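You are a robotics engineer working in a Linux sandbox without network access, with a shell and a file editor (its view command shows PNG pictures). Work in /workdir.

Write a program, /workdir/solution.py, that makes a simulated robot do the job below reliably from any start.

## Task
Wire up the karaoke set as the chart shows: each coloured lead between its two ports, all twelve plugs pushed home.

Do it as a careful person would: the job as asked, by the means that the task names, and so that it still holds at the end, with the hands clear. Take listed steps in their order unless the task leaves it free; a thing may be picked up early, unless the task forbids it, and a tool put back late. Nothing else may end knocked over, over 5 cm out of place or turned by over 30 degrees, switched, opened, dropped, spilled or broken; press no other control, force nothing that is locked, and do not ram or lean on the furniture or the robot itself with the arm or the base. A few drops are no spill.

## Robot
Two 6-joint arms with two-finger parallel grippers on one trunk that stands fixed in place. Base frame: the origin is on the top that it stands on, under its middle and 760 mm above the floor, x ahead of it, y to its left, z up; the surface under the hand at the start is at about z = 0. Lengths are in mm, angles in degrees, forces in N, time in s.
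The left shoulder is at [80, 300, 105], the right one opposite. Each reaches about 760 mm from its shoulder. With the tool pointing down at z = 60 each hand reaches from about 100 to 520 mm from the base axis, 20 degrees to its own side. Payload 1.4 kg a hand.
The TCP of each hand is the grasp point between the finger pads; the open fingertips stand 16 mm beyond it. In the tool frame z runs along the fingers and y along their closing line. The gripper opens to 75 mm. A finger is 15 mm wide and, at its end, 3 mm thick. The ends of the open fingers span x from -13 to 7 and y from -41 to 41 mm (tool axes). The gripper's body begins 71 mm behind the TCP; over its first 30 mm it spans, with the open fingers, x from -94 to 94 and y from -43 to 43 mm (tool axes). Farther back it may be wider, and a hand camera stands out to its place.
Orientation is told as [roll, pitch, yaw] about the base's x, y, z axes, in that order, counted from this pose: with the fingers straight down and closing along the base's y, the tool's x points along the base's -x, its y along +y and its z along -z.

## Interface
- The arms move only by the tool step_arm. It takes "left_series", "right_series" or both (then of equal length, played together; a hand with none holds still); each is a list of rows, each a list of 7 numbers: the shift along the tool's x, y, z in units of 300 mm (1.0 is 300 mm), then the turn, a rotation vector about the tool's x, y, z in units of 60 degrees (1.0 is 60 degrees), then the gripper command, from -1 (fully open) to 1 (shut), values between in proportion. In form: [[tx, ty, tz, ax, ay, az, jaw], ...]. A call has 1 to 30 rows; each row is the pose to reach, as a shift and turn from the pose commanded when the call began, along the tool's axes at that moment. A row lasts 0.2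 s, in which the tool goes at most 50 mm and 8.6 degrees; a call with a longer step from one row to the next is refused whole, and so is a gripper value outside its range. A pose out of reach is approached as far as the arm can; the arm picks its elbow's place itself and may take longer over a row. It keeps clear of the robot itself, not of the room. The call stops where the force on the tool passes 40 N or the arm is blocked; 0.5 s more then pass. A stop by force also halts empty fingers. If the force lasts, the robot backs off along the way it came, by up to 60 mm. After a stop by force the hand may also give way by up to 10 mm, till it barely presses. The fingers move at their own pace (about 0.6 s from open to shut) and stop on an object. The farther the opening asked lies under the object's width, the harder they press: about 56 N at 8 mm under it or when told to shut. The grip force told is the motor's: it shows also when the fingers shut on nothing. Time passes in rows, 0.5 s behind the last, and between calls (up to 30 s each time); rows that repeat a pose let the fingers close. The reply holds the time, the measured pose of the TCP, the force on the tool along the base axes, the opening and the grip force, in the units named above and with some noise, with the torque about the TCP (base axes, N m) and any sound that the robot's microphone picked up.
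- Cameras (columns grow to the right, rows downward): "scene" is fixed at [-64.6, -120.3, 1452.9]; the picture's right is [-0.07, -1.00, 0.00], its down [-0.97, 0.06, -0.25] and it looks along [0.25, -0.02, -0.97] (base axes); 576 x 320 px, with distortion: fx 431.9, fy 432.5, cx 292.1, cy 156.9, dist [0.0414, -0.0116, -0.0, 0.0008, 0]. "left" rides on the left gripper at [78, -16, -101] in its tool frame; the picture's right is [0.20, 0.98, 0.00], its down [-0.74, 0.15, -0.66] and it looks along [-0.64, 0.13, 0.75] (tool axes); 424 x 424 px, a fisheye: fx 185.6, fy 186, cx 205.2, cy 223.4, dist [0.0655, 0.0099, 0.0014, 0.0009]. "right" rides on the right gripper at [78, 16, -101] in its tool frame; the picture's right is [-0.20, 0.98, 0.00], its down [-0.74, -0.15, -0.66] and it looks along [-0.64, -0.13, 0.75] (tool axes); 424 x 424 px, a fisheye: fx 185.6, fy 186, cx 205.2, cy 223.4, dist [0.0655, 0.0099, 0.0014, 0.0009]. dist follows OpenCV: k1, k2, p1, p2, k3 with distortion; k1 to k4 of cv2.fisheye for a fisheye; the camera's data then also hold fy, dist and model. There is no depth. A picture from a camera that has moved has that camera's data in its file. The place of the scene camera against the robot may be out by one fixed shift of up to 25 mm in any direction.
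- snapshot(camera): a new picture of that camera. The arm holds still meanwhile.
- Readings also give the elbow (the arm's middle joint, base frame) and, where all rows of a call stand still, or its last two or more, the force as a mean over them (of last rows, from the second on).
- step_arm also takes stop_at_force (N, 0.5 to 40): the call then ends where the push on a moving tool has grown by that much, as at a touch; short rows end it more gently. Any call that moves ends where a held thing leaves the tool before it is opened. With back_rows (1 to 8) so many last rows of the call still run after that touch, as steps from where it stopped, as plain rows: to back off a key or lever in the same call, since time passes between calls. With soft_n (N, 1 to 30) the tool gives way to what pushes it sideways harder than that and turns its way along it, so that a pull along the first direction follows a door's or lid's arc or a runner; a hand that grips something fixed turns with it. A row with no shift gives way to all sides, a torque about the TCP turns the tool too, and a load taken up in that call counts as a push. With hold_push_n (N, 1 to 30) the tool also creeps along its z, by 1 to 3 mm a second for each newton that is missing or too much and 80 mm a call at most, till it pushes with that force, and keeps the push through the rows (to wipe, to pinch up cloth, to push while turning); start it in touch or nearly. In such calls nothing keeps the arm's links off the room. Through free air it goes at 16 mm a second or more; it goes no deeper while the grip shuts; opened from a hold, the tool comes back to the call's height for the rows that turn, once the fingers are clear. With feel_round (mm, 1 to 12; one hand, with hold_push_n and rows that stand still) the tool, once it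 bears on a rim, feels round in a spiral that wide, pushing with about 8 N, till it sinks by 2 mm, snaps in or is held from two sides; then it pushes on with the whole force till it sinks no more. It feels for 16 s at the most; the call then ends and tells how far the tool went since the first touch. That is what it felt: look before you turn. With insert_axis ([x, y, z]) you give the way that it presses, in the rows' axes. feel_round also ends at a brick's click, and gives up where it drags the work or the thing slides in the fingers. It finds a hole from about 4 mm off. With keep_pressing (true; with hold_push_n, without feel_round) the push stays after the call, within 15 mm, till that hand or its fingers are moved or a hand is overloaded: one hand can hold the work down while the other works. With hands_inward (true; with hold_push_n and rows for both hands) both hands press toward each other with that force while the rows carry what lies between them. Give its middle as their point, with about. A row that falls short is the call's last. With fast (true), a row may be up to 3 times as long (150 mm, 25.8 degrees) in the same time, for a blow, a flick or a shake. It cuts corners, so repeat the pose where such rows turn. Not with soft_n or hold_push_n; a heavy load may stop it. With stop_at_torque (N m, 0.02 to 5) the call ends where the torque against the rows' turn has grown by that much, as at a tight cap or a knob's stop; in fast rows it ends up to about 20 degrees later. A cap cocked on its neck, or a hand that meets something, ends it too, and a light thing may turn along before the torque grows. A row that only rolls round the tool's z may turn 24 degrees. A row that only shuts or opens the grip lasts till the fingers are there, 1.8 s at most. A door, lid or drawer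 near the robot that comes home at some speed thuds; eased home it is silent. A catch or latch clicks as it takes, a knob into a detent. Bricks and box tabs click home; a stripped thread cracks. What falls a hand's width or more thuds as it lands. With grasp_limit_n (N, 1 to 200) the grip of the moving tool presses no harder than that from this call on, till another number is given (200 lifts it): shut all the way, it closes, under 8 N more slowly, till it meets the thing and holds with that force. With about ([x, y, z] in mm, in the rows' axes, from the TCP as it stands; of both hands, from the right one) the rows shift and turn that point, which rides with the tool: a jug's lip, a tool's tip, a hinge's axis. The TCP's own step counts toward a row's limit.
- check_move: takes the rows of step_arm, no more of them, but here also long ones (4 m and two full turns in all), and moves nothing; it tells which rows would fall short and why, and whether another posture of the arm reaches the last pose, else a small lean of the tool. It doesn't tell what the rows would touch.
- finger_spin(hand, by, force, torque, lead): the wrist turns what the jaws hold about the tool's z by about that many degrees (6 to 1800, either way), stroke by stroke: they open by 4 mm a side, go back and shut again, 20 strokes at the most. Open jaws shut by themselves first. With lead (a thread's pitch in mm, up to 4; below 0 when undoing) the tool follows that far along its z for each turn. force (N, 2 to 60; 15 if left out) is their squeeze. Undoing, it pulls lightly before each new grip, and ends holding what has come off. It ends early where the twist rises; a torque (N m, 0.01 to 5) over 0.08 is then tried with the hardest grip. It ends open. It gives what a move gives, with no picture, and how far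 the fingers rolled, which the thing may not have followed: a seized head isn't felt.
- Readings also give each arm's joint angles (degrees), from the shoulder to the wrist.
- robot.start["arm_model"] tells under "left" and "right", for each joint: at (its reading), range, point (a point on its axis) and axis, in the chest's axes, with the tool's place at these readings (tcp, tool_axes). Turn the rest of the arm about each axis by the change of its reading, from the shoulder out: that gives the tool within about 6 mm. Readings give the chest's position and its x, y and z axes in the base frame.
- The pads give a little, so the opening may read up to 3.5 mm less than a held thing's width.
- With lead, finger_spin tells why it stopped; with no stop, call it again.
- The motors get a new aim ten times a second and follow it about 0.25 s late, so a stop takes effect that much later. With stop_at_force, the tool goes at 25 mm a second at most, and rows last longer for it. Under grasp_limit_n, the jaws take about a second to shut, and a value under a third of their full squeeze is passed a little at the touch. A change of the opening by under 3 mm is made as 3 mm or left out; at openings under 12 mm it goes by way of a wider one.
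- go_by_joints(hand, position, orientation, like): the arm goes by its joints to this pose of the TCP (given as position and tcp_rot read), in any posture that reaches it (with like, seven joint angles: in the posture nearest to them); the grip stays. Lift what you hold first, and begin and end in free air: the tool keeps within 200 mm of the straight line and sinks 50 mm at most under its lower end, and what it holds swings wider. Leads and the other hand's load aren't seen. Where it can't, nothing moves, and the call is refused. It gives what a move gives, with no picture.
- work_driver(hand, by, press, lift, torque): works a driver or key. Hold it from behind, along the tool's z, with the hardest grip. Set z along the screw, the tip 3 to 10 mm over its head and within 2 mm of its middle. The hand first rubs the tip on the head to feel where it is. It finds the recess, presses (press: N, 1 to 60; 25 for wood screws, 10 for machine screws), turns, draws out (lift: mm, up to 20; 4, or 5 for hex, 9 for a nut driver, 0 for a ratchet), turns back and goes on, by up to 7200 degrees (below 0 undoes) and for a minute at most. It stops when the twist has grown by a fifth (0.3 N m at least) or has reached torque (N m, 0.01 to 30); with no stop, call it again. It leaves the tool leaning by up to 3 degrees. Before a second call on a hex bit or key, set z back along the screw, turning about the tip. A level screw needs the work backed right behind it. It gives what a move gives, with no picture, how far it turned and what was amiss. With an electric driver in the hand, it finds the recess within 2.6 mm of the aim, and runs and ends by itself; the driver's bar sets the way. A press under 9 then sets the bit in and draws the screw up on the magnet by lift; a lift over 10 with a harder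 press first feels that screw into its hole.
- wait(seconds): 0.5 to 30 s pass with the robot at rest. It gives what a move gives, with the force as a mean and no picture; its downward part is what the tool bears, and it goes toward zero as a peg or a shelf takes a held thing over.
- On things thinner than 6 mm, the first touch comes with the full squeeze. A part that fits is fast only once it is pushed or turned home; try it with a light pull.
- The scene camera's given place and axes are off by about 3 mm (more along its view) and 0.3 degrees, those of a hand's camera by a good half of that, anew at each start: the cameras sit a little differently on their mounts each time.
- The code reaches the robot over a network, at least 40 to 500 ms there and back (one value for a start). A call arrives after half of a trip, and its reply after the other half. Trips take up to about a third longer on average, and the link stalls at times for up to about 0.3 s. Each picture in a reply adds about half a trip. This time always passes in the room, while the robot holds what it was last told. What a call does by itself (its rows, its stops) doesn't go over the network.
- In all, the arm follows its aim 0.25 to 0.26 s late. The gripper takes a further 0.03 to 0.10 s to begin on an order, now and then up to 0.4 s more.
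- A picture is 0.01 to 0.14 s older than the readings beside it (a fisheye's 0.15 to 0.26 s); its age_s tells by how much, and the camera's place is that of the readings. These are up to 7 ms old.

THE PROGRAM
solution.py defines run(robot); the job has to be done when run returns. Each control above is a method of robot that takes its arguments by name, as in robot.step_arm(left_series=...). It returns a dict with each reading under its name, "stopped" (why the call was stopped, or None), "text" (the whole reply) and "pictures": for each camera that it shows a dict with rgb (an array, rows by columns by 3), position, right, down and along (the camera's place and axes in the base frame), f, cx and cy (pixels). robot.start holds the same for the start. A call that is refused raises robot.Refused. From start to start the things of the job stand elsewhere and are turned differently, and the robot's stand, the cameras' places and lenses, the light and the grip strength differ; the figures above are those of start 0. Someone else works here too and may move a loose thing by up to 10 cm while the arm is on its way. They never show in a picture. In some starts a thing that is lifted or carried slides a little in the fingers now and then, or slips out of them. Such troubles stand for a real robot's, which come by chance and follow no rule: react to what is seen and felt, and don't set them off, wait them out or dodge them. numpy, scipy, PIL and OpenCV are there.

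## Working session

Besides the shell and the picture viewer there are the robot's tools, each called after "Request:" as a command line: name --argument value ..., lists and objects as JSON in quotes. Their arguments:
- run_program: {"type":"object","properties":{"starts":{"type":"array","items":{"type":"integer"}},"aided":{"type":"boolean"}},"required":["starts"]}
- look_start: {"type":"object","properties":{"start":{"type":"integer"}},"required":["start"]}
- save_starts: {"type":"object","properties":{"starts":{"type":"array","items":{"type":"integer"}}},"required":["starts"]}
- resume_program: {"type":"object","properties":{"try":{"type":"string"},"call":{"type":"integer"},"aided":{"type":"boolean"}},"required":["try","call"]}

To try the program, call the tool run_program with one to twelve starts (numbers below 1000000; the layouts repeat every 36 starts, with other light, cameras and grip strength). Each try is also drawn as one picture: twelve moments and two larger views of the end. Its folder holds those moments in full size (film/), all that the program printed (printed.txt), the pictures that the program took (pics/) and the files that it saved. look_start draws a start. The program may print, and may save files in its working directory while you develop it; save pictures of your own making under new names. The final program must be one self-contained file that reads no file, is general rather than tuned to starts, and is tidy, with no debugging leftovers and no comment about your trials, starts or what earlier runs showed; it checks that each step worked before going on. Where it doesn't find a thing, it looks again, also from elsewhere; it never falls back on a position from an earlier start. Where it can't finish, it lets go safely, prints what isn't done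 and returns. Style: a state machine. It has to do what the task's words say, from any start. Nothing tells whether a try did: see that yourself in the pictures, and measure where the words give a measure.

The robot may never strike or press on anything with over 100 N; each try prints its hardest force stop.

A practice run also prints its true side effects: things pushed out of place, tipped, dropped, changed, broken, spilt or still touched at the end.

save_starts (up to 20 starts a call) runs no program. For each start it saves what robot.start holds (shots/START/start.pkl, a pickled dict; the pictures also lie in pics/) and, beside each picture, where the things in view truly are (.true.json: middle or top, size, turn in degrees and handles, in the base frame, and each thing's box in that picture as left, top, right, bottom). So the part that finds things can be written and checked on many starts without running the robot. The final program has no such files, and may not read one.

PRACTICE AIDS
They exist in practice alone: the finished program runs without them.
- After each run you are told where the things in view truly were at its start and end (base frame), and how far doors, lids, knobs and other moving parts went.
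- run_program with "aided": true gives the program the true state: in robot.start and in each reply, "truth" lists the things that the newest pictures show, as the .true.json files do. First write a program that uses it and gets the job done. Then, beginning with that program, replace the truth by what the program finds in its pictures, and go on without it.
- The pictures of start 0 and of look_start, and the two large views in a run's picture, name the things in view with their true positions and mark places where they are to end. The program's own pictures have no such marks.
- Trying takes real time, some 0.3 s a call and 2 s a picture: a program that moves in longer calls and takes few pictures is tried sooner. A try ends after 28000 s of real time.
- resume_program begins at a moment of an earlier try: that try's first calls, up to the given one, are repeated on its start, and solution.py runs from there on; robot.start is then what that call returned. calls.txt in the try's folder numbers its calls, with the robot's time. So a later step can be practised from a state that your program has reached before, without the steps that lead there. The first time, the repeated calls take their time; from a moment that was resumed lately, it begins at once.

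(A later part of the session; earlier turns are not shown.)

```bash
cd /workdir && cat src/30_faces.py src/40_plugs.py
```

```text
# ---------------------------------------------------------------- the boxes

# Capitals as pen strokes, 69 high: the width of each and its lines as x, y, x, y, ...
GLYPHS = {
    " ": (28, []),
    "1": (56, [[11, 52, 30, 65, 30, 5], [12, 5, 47, 5]]),
    "2": (56, [[10, 54, 18, 64, 37, 64, 44, 55, 42, 43, 10, 12, 10, 5, 46, 5]]),
    "A": (72, [[9, 0, 33, 69, 39, 69, 63, 0], [20, 23, 52, 23]]),
    "B": (72, [[46, 36, 61, 28, 61, 13, 48, 6, 14, 6, 14, 63, 46, 63, 57, 57, 57, 44, 46, 36, 14, 36]]),
    "C": (72, [[60, 52, 51, 62, 30, 64, 15, 54, 11, 35, 15, 15, 30, 5, 51, 6, 62, 18]]),
    "E": (67, [[58, 6, 14, 6, 14, 63, 56, 63], [14, 35, 53, 35]]),
    "F": (61, [[14, 0, 14, 63, 52, 63], [14, 32, 51, 32]]),
    "G": (78, [[62, 53, 53, 63, 30, 64, 15, 54, 11, 35, 15, 15, 30, 5, 52, 5, 66, 13, 66, 31, 45, 31]]),
    "H": (72, [[14, 0, 14, 69], [58, 0, 58, 69], [14, 35, 58, 35]]),
    "I": (28, [[14, 0, 14, 69]]),
    "L": (61, [[14, 69, 14, 6, 53, 6]]),
    "M": (83, [[13, 0, 13, 69, 19, 69, 42, 2, 64, 69, 70, 69, 70, 0]]),
    "N": (72, [[13, 0, 13, 69, 17, 69, 55, 0, 59, 0, 59, 69]]),
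    "O": (78, [[48, 64, 30, 64, 15, 54, 11, 35, 15, 15, 30, 5, 48, 5, 63, 15, 67, 35, 63, 54, 48, 64]]),
    "R": (72, [[14, 0, 14, 63, 48, 63, 60, 56, 60, 40, 48, 32, 14, 32], [42, 32, 62, 0]]),
    "S": (67, [[54, 54, 46, 64, 22, 64, 13, 55, 15, 43, 52, 28, 56, 16, 46, 5, 20, 5, 10, 16]]),
    "T": (61, [[7, 63, 54, 63], [30, 63, 30, 0]]),
    "U": (72, [[13, 69, 13, 20, 22, 6, 48, 6, 58, 20, 58, 69]]),
    "X": (67, [[9, 0, 57, 69], [58, 0, 10, 69]]),
}
PORT_HEIGHT = 30.0
ART_SCALE = 2
ART_MARGIN = 20


def lettering(text):
    """The text in white on black, capitals 69 pixels high, the first row at the foot."""
    image = np.zeros((70, sum(GLYPHS[letter][0] for letter in text)), np.uint8)
    left = 0
    for letter in text:
        width, strokes = GLYPHS[letter]
        cv2.polylines(image, [np.int32(stroke).reshape(-1, 2) + [left, 0] for stroke in strokes], False, 255, 13)
        left += width
    return np.float32(image) / 255


class Panel:
    """What the front of a box looks like, in mm: a to the right and b up from the middle of its row of ports."""

    def __init__(self, half_width, foot, top, depth, ports, words, tones, cone=None):
        self.half_width, self.foot, self.top, self.depth = half_width, foot, top, depth
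        self.ports, self.tones = {label: a for label, (a, _) in ports.items()}, tones
        self.corner = np.array([-round(half_width), round(foot)]) - ART_MARGIN
        size = (np.array([round(half_width), round(top)]) + ART_MARGIN - self.corner) * ART_SCALE + 1
        self.grid = np.dstack(np.meshgrid(*map(np.arange, size))) / ART_SCALE + self.corner
        self.art = np.ones(size[::-1], np.float32)
        self.patches, self.edges = [], []
        for a, bore in ports.values():
            self._paint_disc((a, 0), 9, tones["socket"])
            self._paint_disc((a, 0), bore + 1.4, tones["ring"])
            self._paint_disc((a, 0), bore, tones["socket"] * 0.7)
            self.patches.append(((a, 0), (11, 11)))
        self.title = [self._paint_word(*word) for word in words][0]
        for a in np.linspace(12 - half_width, half_width - 12, round(half_width / 10)):
            self.edges += [((a, foot), (0, -1)), ((a, top), (0, 1))]
        for b in np.linspace(foot + 12, top - 12, round((top - foot) / 20)):
            self.edges += [((-half_width, b), (-1, 0)), ((half_width, b), (1, 0))]
        if cone:
            b, radius = cone
            self._paint_disc((0, b), radius, tones["cone"])
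            for angle in np.radians(np.arange(0, 360, 30)):
                self.patches.append(((radius * math.cos(angle), b + radius * math.sin(angle)), (7, 7)))

    def _paint_disc(self, centre, radius, tone):
        inside = (radius - np.linalg.norm(self.grid - centre, axis=2)) * ART_SCALE + 0.5
        self.art += np.float32(np.clip(inside, 0, 1) * (tone - self.art))

    def _paint_word(self, text, a, b, height):
        image, scale = np.pad(lettering(text), 20), 69 / height
        place = (self.grid - (a, b)) * scale + (np.array(image.shape[::-1]) - 1) / 2
        ink = cv2.remap(cv2.GaussianBlur(image, (0, 0), 0.2 * scale), np.float32(place), None, cv2.INTER_LINEAR)
        self.art += ink * (self.tones["ink"] - self.art)
        width = (image.shape[1] - 40) / scale
        count = math.ceil(width / 24)
        for piece in range(count):
            self.patches.append(((a + width * ((piece + 0.5) / count - 0.5), b), (width / count / 2 + 2, height / 2 + 2)))
        return self.window((a, b), (max(width / 2 + 3, 24), height / 2 + 2))

    def window(self, centre, half):
        """The slice of the art round a place."""
        low, high = (np.round((np.array(centre) + side * np.array(half) - self.corner) * ART_SCALE).astype(int)
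                     for side in (-1, 1))
        return np.s_[low[1]:high[1] + 1, low[0]:high[0] + 1]


LARGE_BORE, SMALL_BORE = 3.3, 1.8
LIGHT_PANEL = {"ink": 0.2, "socket": 0.15, "ring": 0.55}
GREY_PANEL = {"ink": 2.7, "socket": 0.45, "ring": 1.15}
DARK_PANEL = {"ink": 3.5, "socket": 0.7, "ring": 1.6, "cone": 0.6}


def source_panel(title, labels, bore):
    words = [(title, -0.25, 32.2, 10.55), (labels[0], -30.25, 17, 9), (labels[1], 29.75, 17, 9)]
    return Panel(74.3, -24.5, 44.4, 130, {labels[0]: (-30, bore), labels[1]: (30, bore)}, words, GREY_PANEL)


def speaker_panel(title):
    words = [(title, -0.25, 131.7, 10.6), ("IN", -0.25, 17, 8.8)]
    return Panel(54.2, -24.6, 144.6, 120, {"IN": (0, LARGE_BORE)}, words, DARK_PANEL, cone=(75, 44.5))


def mixer_panel():
    ports = {"OUT L": (-100, LARGE_BORE), "MIC 1": (-60, LARGE_BORE), "MIC 2": (-20, LARGE_BORE),
             "MUSIC L": (20, SMALL_BORE), "MUSIC R": (60, SMALL_BORE), "OUT R": (100, LARGE_BORE)}
    heights = {"OUT": 8.0, "MIC": 8.55, "MUSIC": 5.8}
    words = [(label, a - 0.25, 16.8, heights[label.split()[0]]) for label, (a, _) in ports.items()]
    return Panel(123.5, -23.5, 63.5, 110, ports, [("ECHO MIXER", -0.25, 51.7, 10.5)] + words, LIGHT_PANEL)


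PANELS = {"MIXER": mixer_panel(), "LEFT": speaker_panel("LEFT"), "RIGHT": speaker_panel("RIGHT"),
          "MICS": source_panel("MICS", "AB", LARGE_BORE), "MUSIC": source_panel("MUSIC", "LR", SMALL_BORE)}


class Box:
    """A box. The pose is the middle of its row of ports and three angles: roll, pitch and the yaw of the way in."""

    def __init__(self, name, place, yaw, spread=(15, 15, 2, 1.5, 1.5, 5)):
        self.name, self.panel = name, PANELS[name]
        self.pose = np.array([*place[:2], PORT_HEIGHT, 0, 0, yaw], float)
        self.covariance = np.diag(spread) ** 2.0
        self.seen_from = None
        self.score = 0.0

    @staticmethod
    def frame(pose):
        """The front's origin and its axes to the right, up and inward."""
        inward, left, up = Rotation.from_euler("xyz", pose[3:], degrees=True).as_matrix().T
        return pose[:3], -left, up, inward

    @property
    def yaw(self):
        return self.pose[5]

    @property
    def inward(self):
        return self.frame(self.pose)[3]

    def place(self, ab):
        origin, right, up, _ = self.frame(self.pose)
        ab = np.asarray(ab, float)
        return origin + ab[..., :1] * right + ab[..., 1:] * up

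    def port(self, label):
        return self.place([self.panel.ports[label], 0])

    def corners(self):
        panel = self.panel
        front = self.place(list(product((-panel.half_width, panel.half_width), (panel.foot, panel.top))))
        return np.vstack([front, front + panel.depth * self.inward])

    def track(self, view, reach, others=()):
        """Corrects the pose by a new picture, looking up to reach mm off. Tells whether the front was seen."""
        trial = copy.copy(self)
        moved = 0 if self.seen_from is None else np.linalg.norm(view.eye - self.seen_from)
        covariance = self.covariance + np.diag([0.7 + 0.04 * moved] * 3 + [0.3 + 0.012 * moved] * 3) ** 2
        stiffness = np.linalg.cholesky(np.linalg.inv(covariance)).T
        blind = view.hidden | cv2.dilate(np.uint8(view.colour > 0), disc(2))
        for other in others:
            corners = other.corners()
            depth = (corners - self.pose[:3]) @ self.inward
            if depth.min() < -5:
                view.cover(blind, corners - np.maximum(depth, 0)[:, None] * self.inward)
        for radius in [r for r in (16, 8) if r < 2 * reach] + [4, 2.5]:
            marks, score = trial._marks(view, blind, radius)
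            if len(marks) < 4 or (score < 0.6 and (radius > 4 or self.seen_from is None)):
                return False
            places, rays, weights = map(np.array, zip(*marks))

            def misfit(pose):
                origin, right, up, inward = self.frame(pose)
                hits = view.eye - origin + rays * ((origin - view.eye) @ inward / (rays @ inward))[:, None]
                return np.sum((hits @ np.array([right, up]).T - places) * weights, axis=1)

            trial.pose, trial.covariance, rest = robust_fit(misfit, lambda pose: stiffness @ (pose - self.pose), trial.pose)
        if np.mean(np.abs(rest) < 3) < 0.6:
            return False
        self.pose, self.covariance, self.seen_from, self.score = trial.pose, trial.covariance, view.eye, score
        return True

    def is_in_plain_view(self, view):
        sight = self.pose[:3] - view.eye
        hidden = view.sample(view.hidden, view.project(self.place(self.panel.grid[::20, ::20])))
        return np.linalg.norm(sight) < 330 and unit(sight) @ self.inward > 0.6 and hidden.mean() < 0.3

    def title_likeness(self, view):
        """How well the title reads as this box's, from -1 to 1."""
        panel = self.panel
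        places = panel.grid[panel.title]
        pixels = view.project(self.place(places))
        clear = view.sample(view.hidden, pixels) == 0
        if clear.mean() < 0.7:
            return 0.0
        art = cv2.GaussianBlur(panel.art, (0, 0), 0.7 * self._grain(view, places.mean(axis=(0, 1))) * ART_SCALE)[panel.title]
        image = view.sample(view.grey, pixels)
        parts = [part / (cv2.blur(part, (41, 81)) + 1e-3) for part in (art, image)]
        return np.corrcoef(*[(part - part.mean(axis=1, keepdims=True))[clear] for part in parts])[0, 1]

    def _marks(self, view, blind, radius):
        """Finds print and edges near where they are expected.

        Each mark is a place on the panel, the ray that shows it and the direction and weight in which it counts."""
        panel = self.panel
        pixels = view.project(self.place(panel.grid))
        image, clear = view.sample(view.grey, pixels), view.sample(blind, pixels) == 0
        found, score = [], 0.0
        for centre, half in panel.patches:
            match = self._match_patch(image, clear, centre, half, radius, self._grain(view, centre))
            if match:
                likeness, shift, directions = match
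                found += [(centre, shift, direction) for direction in directions]
                score += likeness ** 2 * len(directions) / 2
        for centre, outward in panel.edges:
            if radius <= (4 if outward == (0, -1) else 8):
                shift = self._match_edge(view, image, clear, centre, np.array(outward), radius)
                if shift is not None:
                    found.append((centre, shift, 0.6 * np.array(outward)))
        return [(centre, unit(self.place(centre + shift) - view.eye),
                 direction / math.hypot(0.12, 0.15 * self._grain(view, centre)))
                for centre, shift, direction in found], score

    def _grain(self, view, place):
        """How many mm of the panel one pixel covers."""
        sight = self.place(place) - view.eye
        return np.linalg.norm(sight) / view.focal[0] / math.sqrt(max(unit(sight) @ self.inward, 0.01))

    def _match_patch(self, image, clear, centre, half, radius, grain):
        panel = self.panel
        window, margin = panel.window(centre, half), round(radius * ART_SCALE)
        around = tuple(slice(part.start - margin, part.stop + margin) for part in window)
        if grain > 3.2 or clear[window].mean() < 0.25:
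            return None
        art = cv2.GaussianBlur(panel.art[around], (0, 0), 0.7 * grain * ART_SCALE)
        middle = np.s_[margin:-margin, margin:-margin]
        if radius > 4:
            scores = cv2.matchTemplate(image[around], art[middle], cv2.TM_CCOEFF_NORMED)
        else:
            scores = cv2.matchTemplate(art, image[window], cv2.TM_CCOEFF_NORMED, mask=np.uint8(clear[window]))[::-1, ::-1]
        scores = np.where(np.abs(scores) <= 1, scores, 0)
        steps = np.arange(-margin, margin + 1) / margin
        row, column = np.unravel_index(np.argmax(scores - 0.05 * np.add.outer(steps ** 2, steps ** 2)), scores.shape)
        if not (0 < row < 2 * margin and 0 < column < 2 * margin) or scores[row, column] < 0.7:
            return None
        near = scores[row - 1:row + 2, column - 1:column + 2]
        slope = np.array([near[1, 2] - near[1, 0], near[2, 1] - near[0, 1]]) / 2
        twist = (near[0, 0] + near[2, 2] - near[0, 2] - near[2, 0]) / 4
        bend = -np.array([[near[1, 0] + near[1, 2] - 2 * near[1, 1], twist], [twist, near[0, 1] + near[2, 1] - 2 * near[1, 1]]])
        sharpness, axes = np.linalg.eigh(bend)
        firm = [(value, axis) for value, axis in zip(sharpness, axes.T) if value > max(0.15 * sharpness[1], 1e-4)]
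        fine = sum(axis * np.clip(slope @ axis / value, -1, 1) for value, axis in firm)
        trust = math.sqrt(clear[window].mean()) * min(1.0, 0.35 / math.sqrt(1.001 - near[1, 1] ** 2))
        return near[1, 1], (np.array([column, row]) - margin + fine) / ART_SCALE, [trust * axis for _, axis in firm]

    def _match_edge(self, view, image, clear, centre, outward, radius):
        _, right, up, inward = self.frame(self.pose)
        sight, grain = view.eye - self.place(centre), self._grain(view, centre)
        wall = self.panel.depth * (sight @ (outward[0] * right + outward[1] * up)) / (self.panel.depth - sight @ inward)
        window = self.panel.window(centre, np.where(outward == 0, 7, radius + 1.5))
        if grain > 3.2 or not clear[window].all() or 0 < wall < radius + 3:
            return None
        profile = image[window].mean(axis=abs(outward[1]))[::outward.sum()]
        step = np.gradient(cv2.GaussianBlur(profile[None], (0, 0), 1.0)[0]) * ART_SCALE * grain
        step = -step if self.panel.tones["ink"] < 1 else np.abs(step)
        best = 2 + int(np.argmax(step[2:-2]))
        rivals = step[np.abs(np.arange(len(step)) - best) > 2.5 * grain * ART_SCALE]
        if best in (2, len(step) - 3) or step[best] < 5 or rivals.max(initial=0) > 0.6 * step[best]:
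            return None
        return self.panel.grid[window].mean(axis=(0, 1)) - centre + outward * (
            best + peak_offset(*step[best - 1:best + 2]) - (len(step) - 1) / 2) / ART_SCALE


def fine_detail(image):
    """What is left of a picture of 2 mm a pixel without its grain and its shading."""
< truncated lines 278-290 >
...21, 2.0), np.arange(-42, 165, 2.0))
    shade = np.log(view.grey.clip(0) + 25)
    blind = view.hidden | cv2.dilate(np.uint8(view.colour > 0), disc(1))
    for yaw, distance in product(range(-24, 25, 8), np.geomspace(150, 400, 26)):
        plane = Box(names[0], view.eye + distance * heading(yaw), yaw)
        coarse = view.project(plane.place(np.dstack([a, b])[::4, ::4]))
        pixels = view.sample(np.float32(coarse), np.dstack([a - a[0, 0], b - b[0, 0]]) / 8)
        detail = fine_detail(view.sample(shade, pixels)) * (cv2.dilate(view.sample(blind, pixels), disc(4)) == 0)
        for name, (pattern, corner) in patterns.items():
            strip = detail[:len(pattern) + 22]
            power = cv2.matchTemplate(strip ** 2, np.ones_like(pattern), cv2.TM_CCORR) + 2e-4 * pattern.size
            scores = cv2.matchTemplate(strip, pattern, cv2.TM_CCORR) / np.sqrt(power * np.sum(pattern ** 2))
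            row, column = np.unravel_index(scores.argmax(), scores.shape)
            hits[name].append((scores.max(), yaw, list(plane.place([a[row, column], b[row, column]] - corner)[:2])))
    found = []
    for name in names:
        tried = []
        for score, yaw, place in sorted(hits[name], reverse=True):
            if score < 0.3 or len(tried) == 3:
                break
            if all(math.dist(place, other) > 30 for other in tried):
                tried.append(place)
                box = Box(name, place, yaw, spread=(30, 30, 10, 3, 3, 10))
                if box.track(view, 8) and (box.score > 10.5 or box.title_likeness(view) > 0.75):
                    found.append(box)
                    break
    return [box for box in found if not any(
        np.linalg.norm(other.pose[:3] - box.pose[:3]) < 60 and other.title_likeness(view) > box.title_likeness(view)
        for other in found)]


# ---------------------------------------------------------------- the plugs

BODY_LENGTH, BOOT_LENGTH = 32.0, 10.0
SMALL_PLUGS = ("purple", "red")
EDGE_BIAS = -0.3  # pixels by which a plug's outline shows beyond its true one
DROOP = 0.8  # degrees by which a plug's tip sinks once it hangs in the fingers
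HAND_FRAME = tool_axes(45, 0)


class Plug:
    """A plug. The pose is the middle of its coloured body, then its pitch and yaw."""

    def __init__(self, colour, pose):
        self.colour, self.label = colour, COLOURS.index(colour) + 1
        self.radius, self.pin = (6.0, 14.0) if colour in SMALL_PLUGS else (7.5, 30.0)
        self.pose = np.array(pose, float)
        self.covariance = np.diag([20.0, 20, 1.5, 1.5, 10]) ** 2
        self.seen_from = None

    @staticmethod
    def direction(pose):
        return heading(pose[4]) * math.cos(math.radians(pose[3])) + UP * math.sin(math.radians(pose[3]))

    @property
    def middle(self):
        return self.pose[:3]

    @property
    def yaw(self):
        return self.pose[4]

    @property
    def axis(self):
        return self.direction(self.pose)

    @property
    def tip(self):
        return self.middle + self.axis * (BODY_LENGTH / 2 + self.pin)

    def sample(self, view, image, along, across):
        """What an image holds on a grid that lies through the plug's axis and faces the camera."""
        axis = self.axis
        aside = unit(np.cross(axis, self.middle - view.eye))
        grid = self.middle + np.array(along)[:, None, None] * axis + np.array(across)[:, None] * aside
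        return view.sample(image, view.project(grid))

    def likeness(self, view):
        """How well the body matches the picture, from 0 to 1."""
        def share(along, across):
            return np.mean(self.sample(view, view.colour, along, across) == self.label)

        body = share([-13, -6, 0, 6, 13], self.radius * np.array([-0.6, 0, 0.6]))
        beside = share([-10, -3, 3, 10], [-self.radius - 3, self.radius + 3])
        return body * (1 - 0.7 * beside) * (1 - 0.5 * share([-23, 23], [-3, 3]))

    def forwardness(self, view):
        """Above 0 if the black boot and the coloured cord are at the rear, below 0 if the pin is."""
        tint = self._tint(view)
        vivid = view.rgb @ np.float32(tint / (tint @ tint))

        def rearness(way):
            cord = self.sample(view, vivid, way * np.arange(29, 40, 2), np.arange(-4, 5)).max(axis=1).mean()
            boot = self.sample(view, view.grey, way * np.arange(20, 25), [-1, 0, 1]).mean()
            return cord - boot / TABLE_TONE.mean()

        return rearness(-1) - rearness(1)

    def track(self, view, reach, least_share=0.42):
        """Corrects the pose by the body's outline, looking up to reach pixels off. Tells whether enough of it shows."""
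        stiffness = np.linalg.cholesky(np.linalg.inv(self.covariance + self._drift(view))).T
        pose = self.pose
        for radius in (reach, 3, 2):
            along, offsets, tangents = self._outline(view, pose)
            if len(along) < 10:
                return False

            def outline(at):
                return at[:3] + along[:, None] * self.direction(at) + offsets

            pixels = view.project(outline(pose))
            normals = unit((view.project(outline(pose) + 0.1 * tangents) - pixels)[:, ::-1] * [1, -1])
            normals *= np.sign(np.sum(normals * (view.project(outline(pose) + 0.1 * offsets) - pixels), axis=1))[:, None]
            shifts = self._edges(view, pixels, normals, radius)
            found = ~np.isnan(shifts)
            if found.sum() < max(8, 0.4 * len(found)):
                return False

            def misfit(at):
                return (np.sum((view.project(outline(at)) - pixels) * normals, axis=1) + at[5] - shifts)[found] / 0.3

            def prior(at):
                return np.append(stiffness @ (at[:5] - self.pose), (at[5] - EDGE_BIAS) / 0.2)

            fit, spread, rest = robust_fit(misfit, prior, np.append(pose, 0))
            pose = fit[:5]
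        if np.sum(np.abs(rest) < 2.5) < least_share * len(found):
            return False
        self.pose, self.covariance, self.seen_from = pose, spread[:5, :5], view.eye
        return True

    def colour_end(self, view, starts, way, steps):
        """How far along a way from some points the plug's colour fades most steeply, and how steeply."""
        tint = self._tint(view)
        pixels = view.project(np.array(starts)[:, None] + steps[:, None] * way)
        fading = -np.gradient(np.mean(view.sample(view.rgb, pixels) @ tint, axis=0), steps) / (tint @ tint + 1e-9)
        peaks = [at for at in range(1, len(steps) - 1) if fading[at - 1] < fading[at] >= fading[at + 1]]
        if not peaks:
            return 0.0, 0.0
        best = max(peaks, key=lambda at: fading[at])
        return steps[best] + (steps[1] - steps[0]) * peak_offset(*fading[best - 1:best + 2]), fading[best]

    def _drift(self, view):
        """How much less certain the pose has become since the last picture."""
        moved = 0 if self.seen_from is None else np.linalg.norm(view.eye - self.seen_from)
        return np.diag([0.3 + 0.015 * moved] * 3 + [0.2 + 0.005 * moved] * 2) ** 2

    def _tint(self, view):
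        """The plug's colour in a picture, less its grey."""
        colours = self.sample(view, view.rgb, np.arange(-15, 16, 3), np.arange(-8, 9)).reshape(-1, 3)
        labels = self.sample(view, view.colour, np.arange(-15, 16, 3), np.arange(-8, 9)).ravel()
        colour = np.average(colours, axis=0, weights=(labels == self.label) + 1e-6)
        return colour - colour.mean()

    def _rim(self, view, pose, points):
        """Takes points as (along the axis, angle from the camera's side, whether on a straight edge).

        Gives how far along the axis they lie, how far off it, and which way the outline runs there."""
        axis = self.direction(pose)
        aside = unit(np.cross(axis, view.eye - pose[:3]))
        along, angle, straight = (np.array(column)[:, None] for column in zip(*points))
        offsets = self.radius * (np.cos(angle) * np.cross(aside, axis) + np.sin(angle) * aside)
        return along[:, 0], offsets, np.where(straight, axis, np.cross(axis, unit(offsets)))

    def _outline(self, view, pose):
        """The part of the body's silhouette that is in sight, as _rim gives it."""
        axis, sight = self.direction(pose), view.eye - pose[:3]
        height = np.linalg.norm(np.cross(axis, sight))
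        limb = math.acos(min(1.0, self.radius / height))
        points = []
        for end in (-BODY_LENGTH / 2, BODY_LENGTH / 2):
            faces_eye = (sight @ axis - end) * end > 0
            points += [(end, angle, False) for angle in np.radians(np.arange(-172.5, 180, 15))
                       if (abs(angle) > limb) == faces_eye]
        count = int(10 * height / np.linalg.norm(sight))
        points += [(at, angle, True) for at in np.linspace(-16, 16, count + 2)[1:-1] for angle in (-limb, limb)]
        along, offsets, tangents = self._rim(view, pose, points)
        places = pose[:3] + along[:, None] * axis + offsets
        boot = pose[:3] - (BODY_LENGTH / 2 + np.linspace(0, BOOT_LENGTH, 6))[:, None] * axis - view.eye
        keep = (view.sample(view.hidden, view.project(places)[None])[0] == 0) & (
            np.linalg.norm(np.cross(unit(places - view.eye)[:, None], boot), axis=2).min(axis=1) > 4.5)
        return along[keep], offsets[keep], tangents[keep]

    def _edges(self, view, pixels, normals, radius):
        """How far along each normal the plug's colour ends, or nan."""
        shifts = np.full(len(pixels), np.nan)
        steps = np.arange(-radius - 2, radius + 2.1, 0.25)
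        places = pixels[:, None] + steps[:, None] * normals[:, None]
        inside = view.sample(view.colour, places) == self.label
        change = np.gradient(view.sample(view.rgb, places), axis=1)
        sharpness = np.linalg.norm(change - 0.7 * change.mean(axis=2, keepdims=True), axis=2)
        for index, (flags, profile) in enumerate(zip(inside, sharpness)):
            ends = [at for at in range(7, len(steps) - 8) if flags[at - 5:at + 1].all() and not flags[at + 1:at + 6].any()]
            if ends:
                end = min(ends, key=lambda at: abs(steps[at]))
                best = end - 6 + int(np.argmax(profile[end - 6:end + 7]))
                if abs(best - end) < 6:
                    shifts[index] = steps[best] + 0.25 * peak_offset(*profile[best - 1:best + 2])
        return shifts


class HeldPlug(Plug):
    """A plug between the fingers, posed as if the tool stood at the origin with the axes HAND_FRAME.

    The camera sees its rear face and, just above that, the top of its front end."""

    def __init__(self, plug, position, axes):
        swing = HAND_FRAME @ axes.T
        x, _, z = swing @ (plug.middle - position)
        super().__init__(plug.colour, [x, 0, z, math.degrees(math.asin((swing @ heading(plug.yaw))[2])) - DROOP, 0])
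        self.sightings = 0

    @property
    def rear(self):
        return self.middle - self.axis * BODY_LENGTH / 2

    def in_room(self, point, position, axes):
        return position + axes @ HAND_FRAME.T @ point

    def tool_pose(self, tip, way, roll):
        """The tool's pose that puts the plug's tip at a place and its axis along a level way, rolled about that."""
        axes = turn(roll * way) @ turn([0, 0, yaw_of(way)]) @ turn([0, self.pose[3], 0]) @ turn([0, 0, -self.yaw]) @ HAND_FRAME
        return tip - self.in_room(self.tip, 0, axes), axes

    def track(self, view, reach, least_share=0.42):
        """Finds the rear face's place, and the pitch from how high the front end shows above it."""
        view = copy.copy(view)
        view.shift(np.zeros(3), HAND_FRAME)
        self.covariance, self.seen_from = np.diag([0.0, 3, 3, 0, 0]) ** 2, None
        if not super().track(view, reach, least_share):
            return False
        rear = self.rear
        sight = rear + self.radius * UP - view.eye
        starts = [rear + [BODY_LENGTH, aside, self.radius] for aside in (-1.5, 0, 1.5)]
        rise, sharpness = self.colour_end(view, starts, UP, np.arange(BODY_LENGTH * sight[2] / sight[0] + 2, 5, 0.25))
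        if sharpness > 0.2:
            self.sightings += 1
            pitch = math.degrees((rise + EDGE_BIAS) / BODY_LENGTH)
            self.pose[3] += (pitch - self.pose[3]) / min(self.sightings + 2, 4)
            self.pose[:3] = rear + self.axis * BODY_LENGTH / 2
        return True

    def _drift(self, view):
        return 1e-4 * np.eye(5)

    def _outline(self, view, pose):
        return self._rim(view, pose, [(-BODY_LENGTH / 2, angle, False) for angle in np.radians(np.arange(-142.5, 150, 15))])

    def _edges(self, view, pixels, normals, radius):
        """Where along each normal the tint fades most steeply, or nan."""
        steps = np.arange(-radius - 0.5, radius + 0.6, 0.25)
        tint = self._tint(view)
        vivid = view.sample(view.rgb, pixels[:, None] + steps[:, None] * normals[:, None]) @ tint / (tint @ tint)
        shifts = np.full(len(pixels), np.nan)
        for index, fading in enumerate(-4 * np.gradient(vivid, axis=1)):
            best = int(np.argmax(fading))
            if 0 < best < len(steps) - 1 and fading[best] > 0.12:
                shifts[index] = steps[best] + 0.25 * peak_offset(*fading[best - 1:best + 2])
        return shifts


def find_plugs(view, colours=COLOURS):
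    """The plugs that lie on the table in a picture."""
    plugs = []
    for colour in colours:
        model = Plug(colour, np.zeros(5))
        mask = np.uint8((view.colour == model.label) & (view.hidden == 0))
        inset = cv2.distanceTransform(cv2.morphologyEx(mask, cv2.MORPH_CLOSE, disc(1)), cv2.DIST_L2, 5)
        rows, columns = np.nonzero(inset > 1.5)
        rays = view.ray(np.column_stack([columns, rows]))
        ranges = (model.radius - view.eye[2]) / np.minimum(rays[:, 2], -1e-3)
        thick = (ranges < 400) & ((inset[rows, columns] - 0.3) * ranges / view.focal[0] > 0.6 * model.radius)
        cores = np.zeros_like(mask)
        cores[rows[thick], columns[thick]] = 1
        count, pieces = cv2.connectedComponents(cv2.dilate(cores, disc(1)))
        for piece in range(1, count):
            chosen = thick & (pieces[rows, columns] == piece)
            middle = view.eye + np.mean(rays[chosen] * ranges[chosen, None], axis=0)
            trials = [Plug(colour, [*(middle + shift * heading(yaw)), 0, yaw])
                      for yaw in range(-80, 91, 10) for shift in (0, -4, 4, -8, 8)]
            plug = max(trials, key=lambda trial: trial.likeness(view))
            if plug.likeness(view) < 0.5 or not plug.track(view, 4, least_share=0.68) or plug.likeness(view) < 0.65:
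                continue
            if plug.sample(view, view.hidden, [-30, 0, 30], [0]).any():
                continue
            if plug.forwardness(view) < 0:
                plug.pose[3:] = -plug.pose[3], plug.yaw - math.copysign(180, plug.yaw)
            if all(np.linalg.norm(plug.middle - other.middle) > 12 for other in plugs):
                plugs.append(plug)
    return plugs
```

```bash
cd /workdir && cat src/50_arm.py src/60_room.py
```

```text
# ---------------------------------------------------------------- the arms

DRIVEN_JOINTS = [0, 1, 3, 4, 5, 6]
JOINT_STIFFNESS = np.array([80.0, 80, 80, 10, 10, 10])  # N m per radian
DEAD_BAND = np.array([0.15, 0.33, -0.32, 0.55, 0.27, 0.2])  # degrees that friction lets each joint trail
WIGGLE = [4 * DEAD_BAND * (-1) ** row * (1 - row / 12) for row in range(12)] + [0 * DEAD_BAND] * 3
USUAL_ERRORS = np.array([0, 0.5, -1.1, 1.6, 0, 0, -1, 0, 0, 0])  # see Chain.corrected
ERROR_SPREAD = np.array([0.3, 0.4, 0.6, 3, 2, 3, 0.3, 2, 2, 2])
FREE_RADIUS = 275.0  # from here outward a hand is clear of its own shoulder
FULL_OPENING = 75.0
MOST_ROWS = 30


class Trouble(Exception):
    """A step did not work out."""


class Chain:
    """An arm's kinematics in the base frame."""

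    def __init__(self, model, chest_position, chest_axes):
        def pick(name):
            return np.array(model[name], float)[DRIVEN_JOINTS]

        chest_axes = np.array(chest_axes, float)
        self.rest, self.limits = pick("at"), pick("range")
        self.pivots, self.hinges = pick("point") @ chest_axes + chest_position, unit(pick("axis") @ chest_axes)
        self.position = np.array(model["tcp"]) @ chest_axes + chest_position
        self.axes = Rotation.from_matrix((np.array(model["tool_axes"]) @ chest_axes).T).as_matrix()

    def corrected(self, errors):
        """The chain as it truly is, given how far each joint, the hand's pitch and its place at rest are off."""
        chain = copy.copy(self)
        chain.rest, chain.axes = self.rest - errors[:6], self.axes @ turn([0, errors[6], 0])
        shift = self.position + errors[7:] - chain.forward(self.rest)[0]
        chain.pivots, chain.position = self.pivots + shift, self.position + shift
        return chain

    def forward(self, joints):
        """The tool's position and axes, and the Jacobian in metres and radians."""
        rotation, shift, hinges, pivots = np.eye(3), np.zeros(3), [], []
        for hinge, pivot, angle in zip(self.hinges, self.pivots, np.radians(joints - self.rest)):
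            hinges.append(rotation @ hinge)
            pivots.append(rotation @ pivot + shift)
            rotation = rotation @ cv2.Rodrigues(hinge * angle)[0]
            shift = pivots[-1] - rotation @ pivot
        position = rotation @ self.position + shift
        return position, rotation @ self.axes, np.hstack([np.cross(hinges, position - pivots) / 1000, hinges]).T

    def solve(self, position, axes, joints):
        """The joint angles for a pose that lie nearest to the given ones, or None."""
        for _ in range(30):
            reached, turned, jacobian = self.forward(joints)
            miss = np.concatenate([(position - reached) / 1000, np.radians(turn_of(axes @ turned.T))])
            if np.linalg.norm(miss) < 1e-5:
                return joints
            step = np.degrees(np.linalg.lstsq(jacobian, miss, rcond=1e-4)[0])
            joints = joints + step * min(1.0, 25 / np.abs(step).max())
        return None

    def give(self, joints, force, point):
        """How far the aim has to lie beyond the joints for the tool to exert a force at a point."""
        position, _, jacobian = self.forward(joints)
        return np.degrees(jacobian.T @ np.concatenate([force, np.cross(point - position, force) / 1000]) / JOINT_STIFFNESS)


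class Arm:
    """One arm. Its joints are soft, so it keeps apart where it is and where it has been told to be (its aim)."""

    def __init__(self, robot, side):
        self.robot, self.side, self.jaw, self.snaps = robot, side, -1.0, 0
        self.outward = 1 if side == "left" else -1
        self.as_read = Chain(robot.start["arm_model"][side], robot.start["chest position"], robot.start["chest axes"])
        self.chain = self.as_read.corrected(USUAL_ERRORS)
        self._read(robot.start)
        self._start_afresh()

    @property
    def position(self):
        return self.chain.forward(self.joints)[0]

    @property
    def axes(self):
        return self.chain.forward(self.joints)[1]

    def _start_afresh(self):
        """Notes that the aim is where the arm is, and that the sag under the aim is yet to be measured."""
        self.aim, self.sag, self.sag_aim = self.joints, np.zeros(6), np.zeros(6)

    def _read(self, reply):
        side = self.side
        position = np.array(reply[side + "_position"], float)
        axes = Rotation.from_euler("xyz", reply[side + "_tcp_rot"], degrees=True).as_matrix() @ TOOL_DOWN
        self.joints = self.as_read.solve(position, axes, np.array(reply[side + "_joint angles"])[DRIVEN_JOINTS])
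        self.opening = reply[side + "_width"]
        self.snaps += "snap" in str(reply.get("heard"))

    def _series(self, aims):
        position, axes, _ = self.as_read.forward(self.aim)
        return {self.side + "_series": [
            [*map(float, (there - position) @ axes / 300), *map(float, turn_of(axes.T @ turned) / 60), self.jaw]
            for there, turned, _ in map(self.as_read.forward, aims)]}

    def follow(self, aims):
        """Plays joint aims, one a row."""
        for first in range(0, len(aims), MOST_ROWS):
            part = aims[first:first + MOST_ROWS]
            reply = self.robot.step_arm(**self._series(part))
            self._read(reply)
            self.aim = part[-1]
            if reply["stopped"] or "out of reach" in reply["text"]:
                self._start_afresh()
                raise Trouble(f"the {self.side} arm was stopped: {reply['stopped'] or 'out of reach'}")

    def _line(self, start, end, pace):
        """Joint aims along a straight line of the tool, pace mm apart."""
        (here, axes, _), (there, turned, _) = self.chain.forward(start), self.chain.forward(end)
        swing = turn_of(turned @ axes.T)
        count = max(1, math.ceil(np.linalg.norm(there - here) / pace), math.ceil(np.linalg.norm(swing) / 7.8))
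        aims = [start]
        for share in np.arange(1, count + 1) / count:
            aims.append(self._solve(here + share * (there - here), turn(share * swing) @ axes, aims[-1]))
        return aims[1:]

    def _solve(self, position, axes, near):
        joints = self.chain.solve(position, axes, near)
        if joints is None or np.any(joints < self.chain.limits[:, 0] + 1) or np.any(joints > self.chain.limits[:, 1] - 1):
            raise Trouble(f"the {self.side} arm cannot reach {np.round(position)}")
        return joints

    def _aims(self, poses):
        joints, aims = self.joints, []
        for position, axes in poses:
            joints = self._solve(position, axes, joints)
            aims.append(joints + self.sag)
        return aims

    def can_follow(self, *poses):
        try:
            return "fall short" not in self.robot.check_move(**self._series(self._aims(poses)))["text"]
        except (Trouble, self.robot.Refused):
            return False

    def can_take(self, *poses):
        """Tells whether poses are in reach with some room to spare, coming by way of the free space round the shoulder."""
        lead_in = []
        for position, axes in ((self.position, self.axes), poses[0]):
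            outward = (position - self.chain.pivots[0]) * [1, 1, 0]
            lead_in.append((position + max(FREE_RADIUS - np.linalg.norm(outward), 0) * unit(outward), axes))
        return self.can_follow(*lead_in, *[(position - [10, 0, 0], axes) for position, axes in poses])

    def move(self, *poses, pace=30, exact=False):
        """Goes through poses in free air. To end exactly, a dying wiggle frees the joints from their friction."""
        aims = [self.aim]
        for aim in self._aims(poses):
            if np.abs(aim - aims[-1]).max() > 1e-3:
                aims += self._line(aims[-1], aim, pace) + [aim]
        self.follow(aims[1:] + [aims[-1] + wiggle for wiggle in (WIGGLE if exact else WIGGLE[-1:])])
        if exact:
            news = min(1.0, 0.5 + np.linalg.norm(self.aim - self.sag_aim) / 20)
            self.sag, self.sag_aim = self.sag + news * (self.aim - self.joints - self.sag), self.aim

    def press(self, poses, force, point, wiggle=False):
        """Makes for nearby poses, one after the other, and exerts a force at a point once it is there."""
        aims = [self.aim]
        for aim in self._aims(poses):
            aims += self._line(aims[-1], aim + self.chain.give(aim - self.sag, force, point), 8 if wiggle else 30)
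        self.follow(aims[1:] + [aims[-1] + offset for offset in (WIGGLE if wiggle else WIGGLE[-2:])])

    def grip(self, opening):
        self.jaw = float(np.clip(1 - 2 * opening / FULL_OPENING, -1, 1))
        self.follow([self.aim])

    def look(self):
        picture = self.robot.snapshot(camera=self.side)["pictures"][self.side]
        view = View(picture, *self.as_read.forward(self.joints)[:2], self.opening)
        view.shift(self.position, self.axes)
        view.arm, view.joints = self, self.joints
        return view


def calibrate(arms, sightings):
    """Corrects the arms' chains from (view, box) pairs: a box stands level and in one place, however it is seen.

    Returns the boxes by name."""
    firsts = {box.name: box.pose[[0, 1, 5]] for _, box in sightings}
    weights = [np.linalg.inv(np.linalg.cholesky(2 * box.covariance + np.diag([0.8] * 3 + [0.3, 0.5, 0.3]) ** 2))
               for _, box in sightings]
    usual, spread = np.tile(USUAL_ERRORS, len(arms)), np.tile(ERROR_SPREAD, len(arms))

    def places(x):
        return dict(zip(firsts, x[len(usual):].reshape(-1, 3)))

    def misfit(x):
        for arm, errors in zip(arms, np.split(x[:len(usual)], len(arms))):
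            arm.chain = arm.as_read.corrected(errors)
        misses = []
        for (view, box), weight in zip(sightings, weights):
            position, axes, _ = view.arm.chain.forward(view.joints)
            back, (*place, yaw) = view.tool_axes @ axes.T, places(x)[box.name]
            origin = view.tool_position + back @ ([*place, PORT_HEIGHT] - position)
            angles = Rotation.from_matrix(back @ turn([0, 0, yaw])).as_euler("xyz", degrees=True)
            misses.append(weight @ (box.pose - [*origin, *angles]))
        return np.concatenate(misses)

    fit, _, _ = robust_fit(misfit, lambda x: (x[:len(usual)] - usual) / spread, np.concatenate([usual, *firsts.values()]))
    return {name: Box(name, place, place[2]) for name, place in places(fit).items()}


# ---------------------------------------------------------------- keeping clear

TRAVEL_HEIGHTS = (65, 100, 135, 175, 215)
TRAVEL_MARGIN = 12.0
LANE = 300.0  # an x at which a hand can pass between the robot's trunk and the boxes


def cuboid(low, high):
    """Points on the faces of a cuboid."""
    grid = np.array(list(product(*[np.linspace(a, b, math.ceil((b - a) / 14) + 1) for a, b in zip(low, high)])))
    return grid[np.any((grid == low) | (grid == high), axis=1)]


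FINGER = np.unique(np.vstack([between(part, 3) for part in FINGER_PARTS]), axis=0)
HAND_BODY = np.vstack([cuboid((-94, -43, -100), (2, 43, -56)), cuboid((-74, -35, -135), (-14, 35, -100)),
                       cuboid((-122, -35, -270), (-10, 35, -135))])
CAMERA_BODY = cuboid((-17, -17, -17), (17, 17, 17)) @ turn([0, -40, 0]).T + [78, 0, -101]


def hand_shape(arm, opening, held=None):
    """Points on a hand and on the plug that it holds, in the tool's frame."""
    finger = FINGER + [0, opening / 2, 0]
    parts = [finger, finger * [1, -1, 1], HAND_BODY, CAMERA_BODY - [0, 16 * arm.outward, 0]]
    if held:
        parts.append(np.linspace(held.middle, held.tip, 6) @ HAND_FRAME)
    return np.vstack(parts)


class Block:
    """An upright cuboid that the hands keep clear of."""

    def __init__(self, middle, yaw, size):
        self.middle, self.axes, self.half = middle, turn([0, 0, yaw]), np.array(size) / 2

    @classmethod
    def of_box(cls, box):
        panel = box.panel
        middle = box.pose[:3] * [1, 1, 0] + heading(box.yaw) * panel.depth / 2
        return cls(middle, box.yaw, [panel.depth, 2 * panel.half_width, 2 * (PORT_HEIGHT + panel.top)])

    @classmethod
    def of_plug(cls, plug):
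        middle = plug.middle - plug.axis * BOOT_LENGTH / 2
        return cls(middle, plug.yaw, [BODY_LENGTH + BOOT_LENGTH, 2 * plug.radius, 2 * plug.radius])

    def distance(self, points):
        outside = np.abs((points - self.middle) @ self.axes) - self.half
        return np.min(np.linalg.norm(np.maximum(outside, 0), axis=1) + np.minimum(outside.max(axis=1), 0))


TABLE = Block(np.zeros(3), 0, [3000, 3000, 10])  # with the cords that lie on it


def clearance(shape, poses, blocks):
    """How near a shape comes to any block in any of the poses."""
    return min([block.distance(position + shape @ axes.T) for position, axes in poses for block in blocks
                if np.linalg.norm(block.middle - position) < np.linalg.norm(block.half) + 200], default=100.0)


def routes(start, goal):
    """Ways between two poses, the shortest first: up, across and down, by way of the lane or not."""
    def turning_point(pose, height, by_lane):
        position, axes = pose
        ahead = unit(np.cross(axes[:, 1], UP))
        back = (position[0] - LANE) * ahead[0] if by_lane else 0
        return position - back * ahead + max(height - position[2], 0) * UP, axes

    def length(route):
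        return np.linalg.norm(np.diff([position for position, _ in route], axis=0), axis=1).sum()

    ways = [[start, turning_point(start, height, first), turning_point(goal, height, second), goal]
            for height, first, second in product(TRAVEL_HEIGHTS, (False, True), (False, True))]
    return [way for _, way in sorted({round(length(way), 3): way for way in ways}.items())]


def route_margin(shape, route, blocks):
    """By how much a route keeps clearer of the blocks than it has to. Near its ends it may come as close as they are."""
    ends = [(pose[0], clearance(shape, [pose], blocks)) for pose in (route[0], route[-1])]
    margin = math.inf
    for (here, axes), (there, turned) in zip(route, route[1:]):
        swing = turn_of(turned @ axes.T)
        for share in np.linspace(0, 1, 2 + int(np.linalg.norm(there - here) / 15 + np.linalg.norm(swing) / 6)):
            position = here + share * (there - here)
            needed = min([TRAVEL_MARGIN] + [room - 2 + 0.03 * np.linalg.norm(position - end) for end, room in ends])
            margin = min(margin, clearance(shape, [(position, turn(share * swing) @ axes)], blocks) - needed)
            if margin < -TRAVEL_MARGIN:
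                return margin
    return margin


def grasp_pose(plug, tilt, behind):
    """The tool's pose with the fingertips level with the plug's underside, so far behind the middle of its body."""
    axes = tool_axes(tilt, plug.yaw)
    pad = axes @ [-2, 0, 11] * [1, 1, 0]
    lowest = np.min(FINGER[FINGER[:, 1] == 0] @ axes[2])
    return plug.middle - behind * heading(plug.yaw) - pad - (plug.radius + lowest) * UP, axes


def raised(pose, height):
    """A pose shifted upward, or the way that is upward to the hand if that is rolled."""
    position, axes = pose
    return position + height * unit(UP - axes[2, 1] * axes[:, 1]), axes


def rolled(pose, plug, roll):
    """A pose turned about a plug's axis."""
    swing = turn(roll * plug.axis)
    return plug.middle + swing @ (pose[0] - plug.middle), swing @ pose[1]


def cord_line(plug, length):
    """Where a plug and the first stretch of its cord lie, seen from above."""
    return [plug.middle[:2], (plug.middle - length * heading(plug.yaw))[:2]]


def is_swept(other, plug, target, margin=24):
    """Tells whether the cord would be drawn over another plug, or close beside it, if plug were taken to target."""
    def distance(corners):
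        hull = cv2.convexHull(np.float32(corners))
        return min(-cv2.pointPolygonTest(hull, tuple(map(float, point)), True) for point in cord_line(other, 25))

    present = cord_line(plug, 120)
    return distance(present + cord_line(target, 90)) < min(margin, distance(present) - 4)


def clutter(view, plug, along, across):
    """The share of the table round a plug that other leads cover or that a picture does not show."""
    grid = np.array(list(product(np.arange(*along, 2.0), np.arange(-across, across + 1, 2.0), [2.0])))
    pixels = view.project(plug.middle * [1, 1, 0] + grid @ turn([0, 0, plug.yaw]).T)[None]
    colours = view.sample(view.colour, pixels)
    return np.mean((view.sample(view.hidden, pixels) > 0) + (colours > 0) * np.where(colours == plug.label, 0.3, 1))
```

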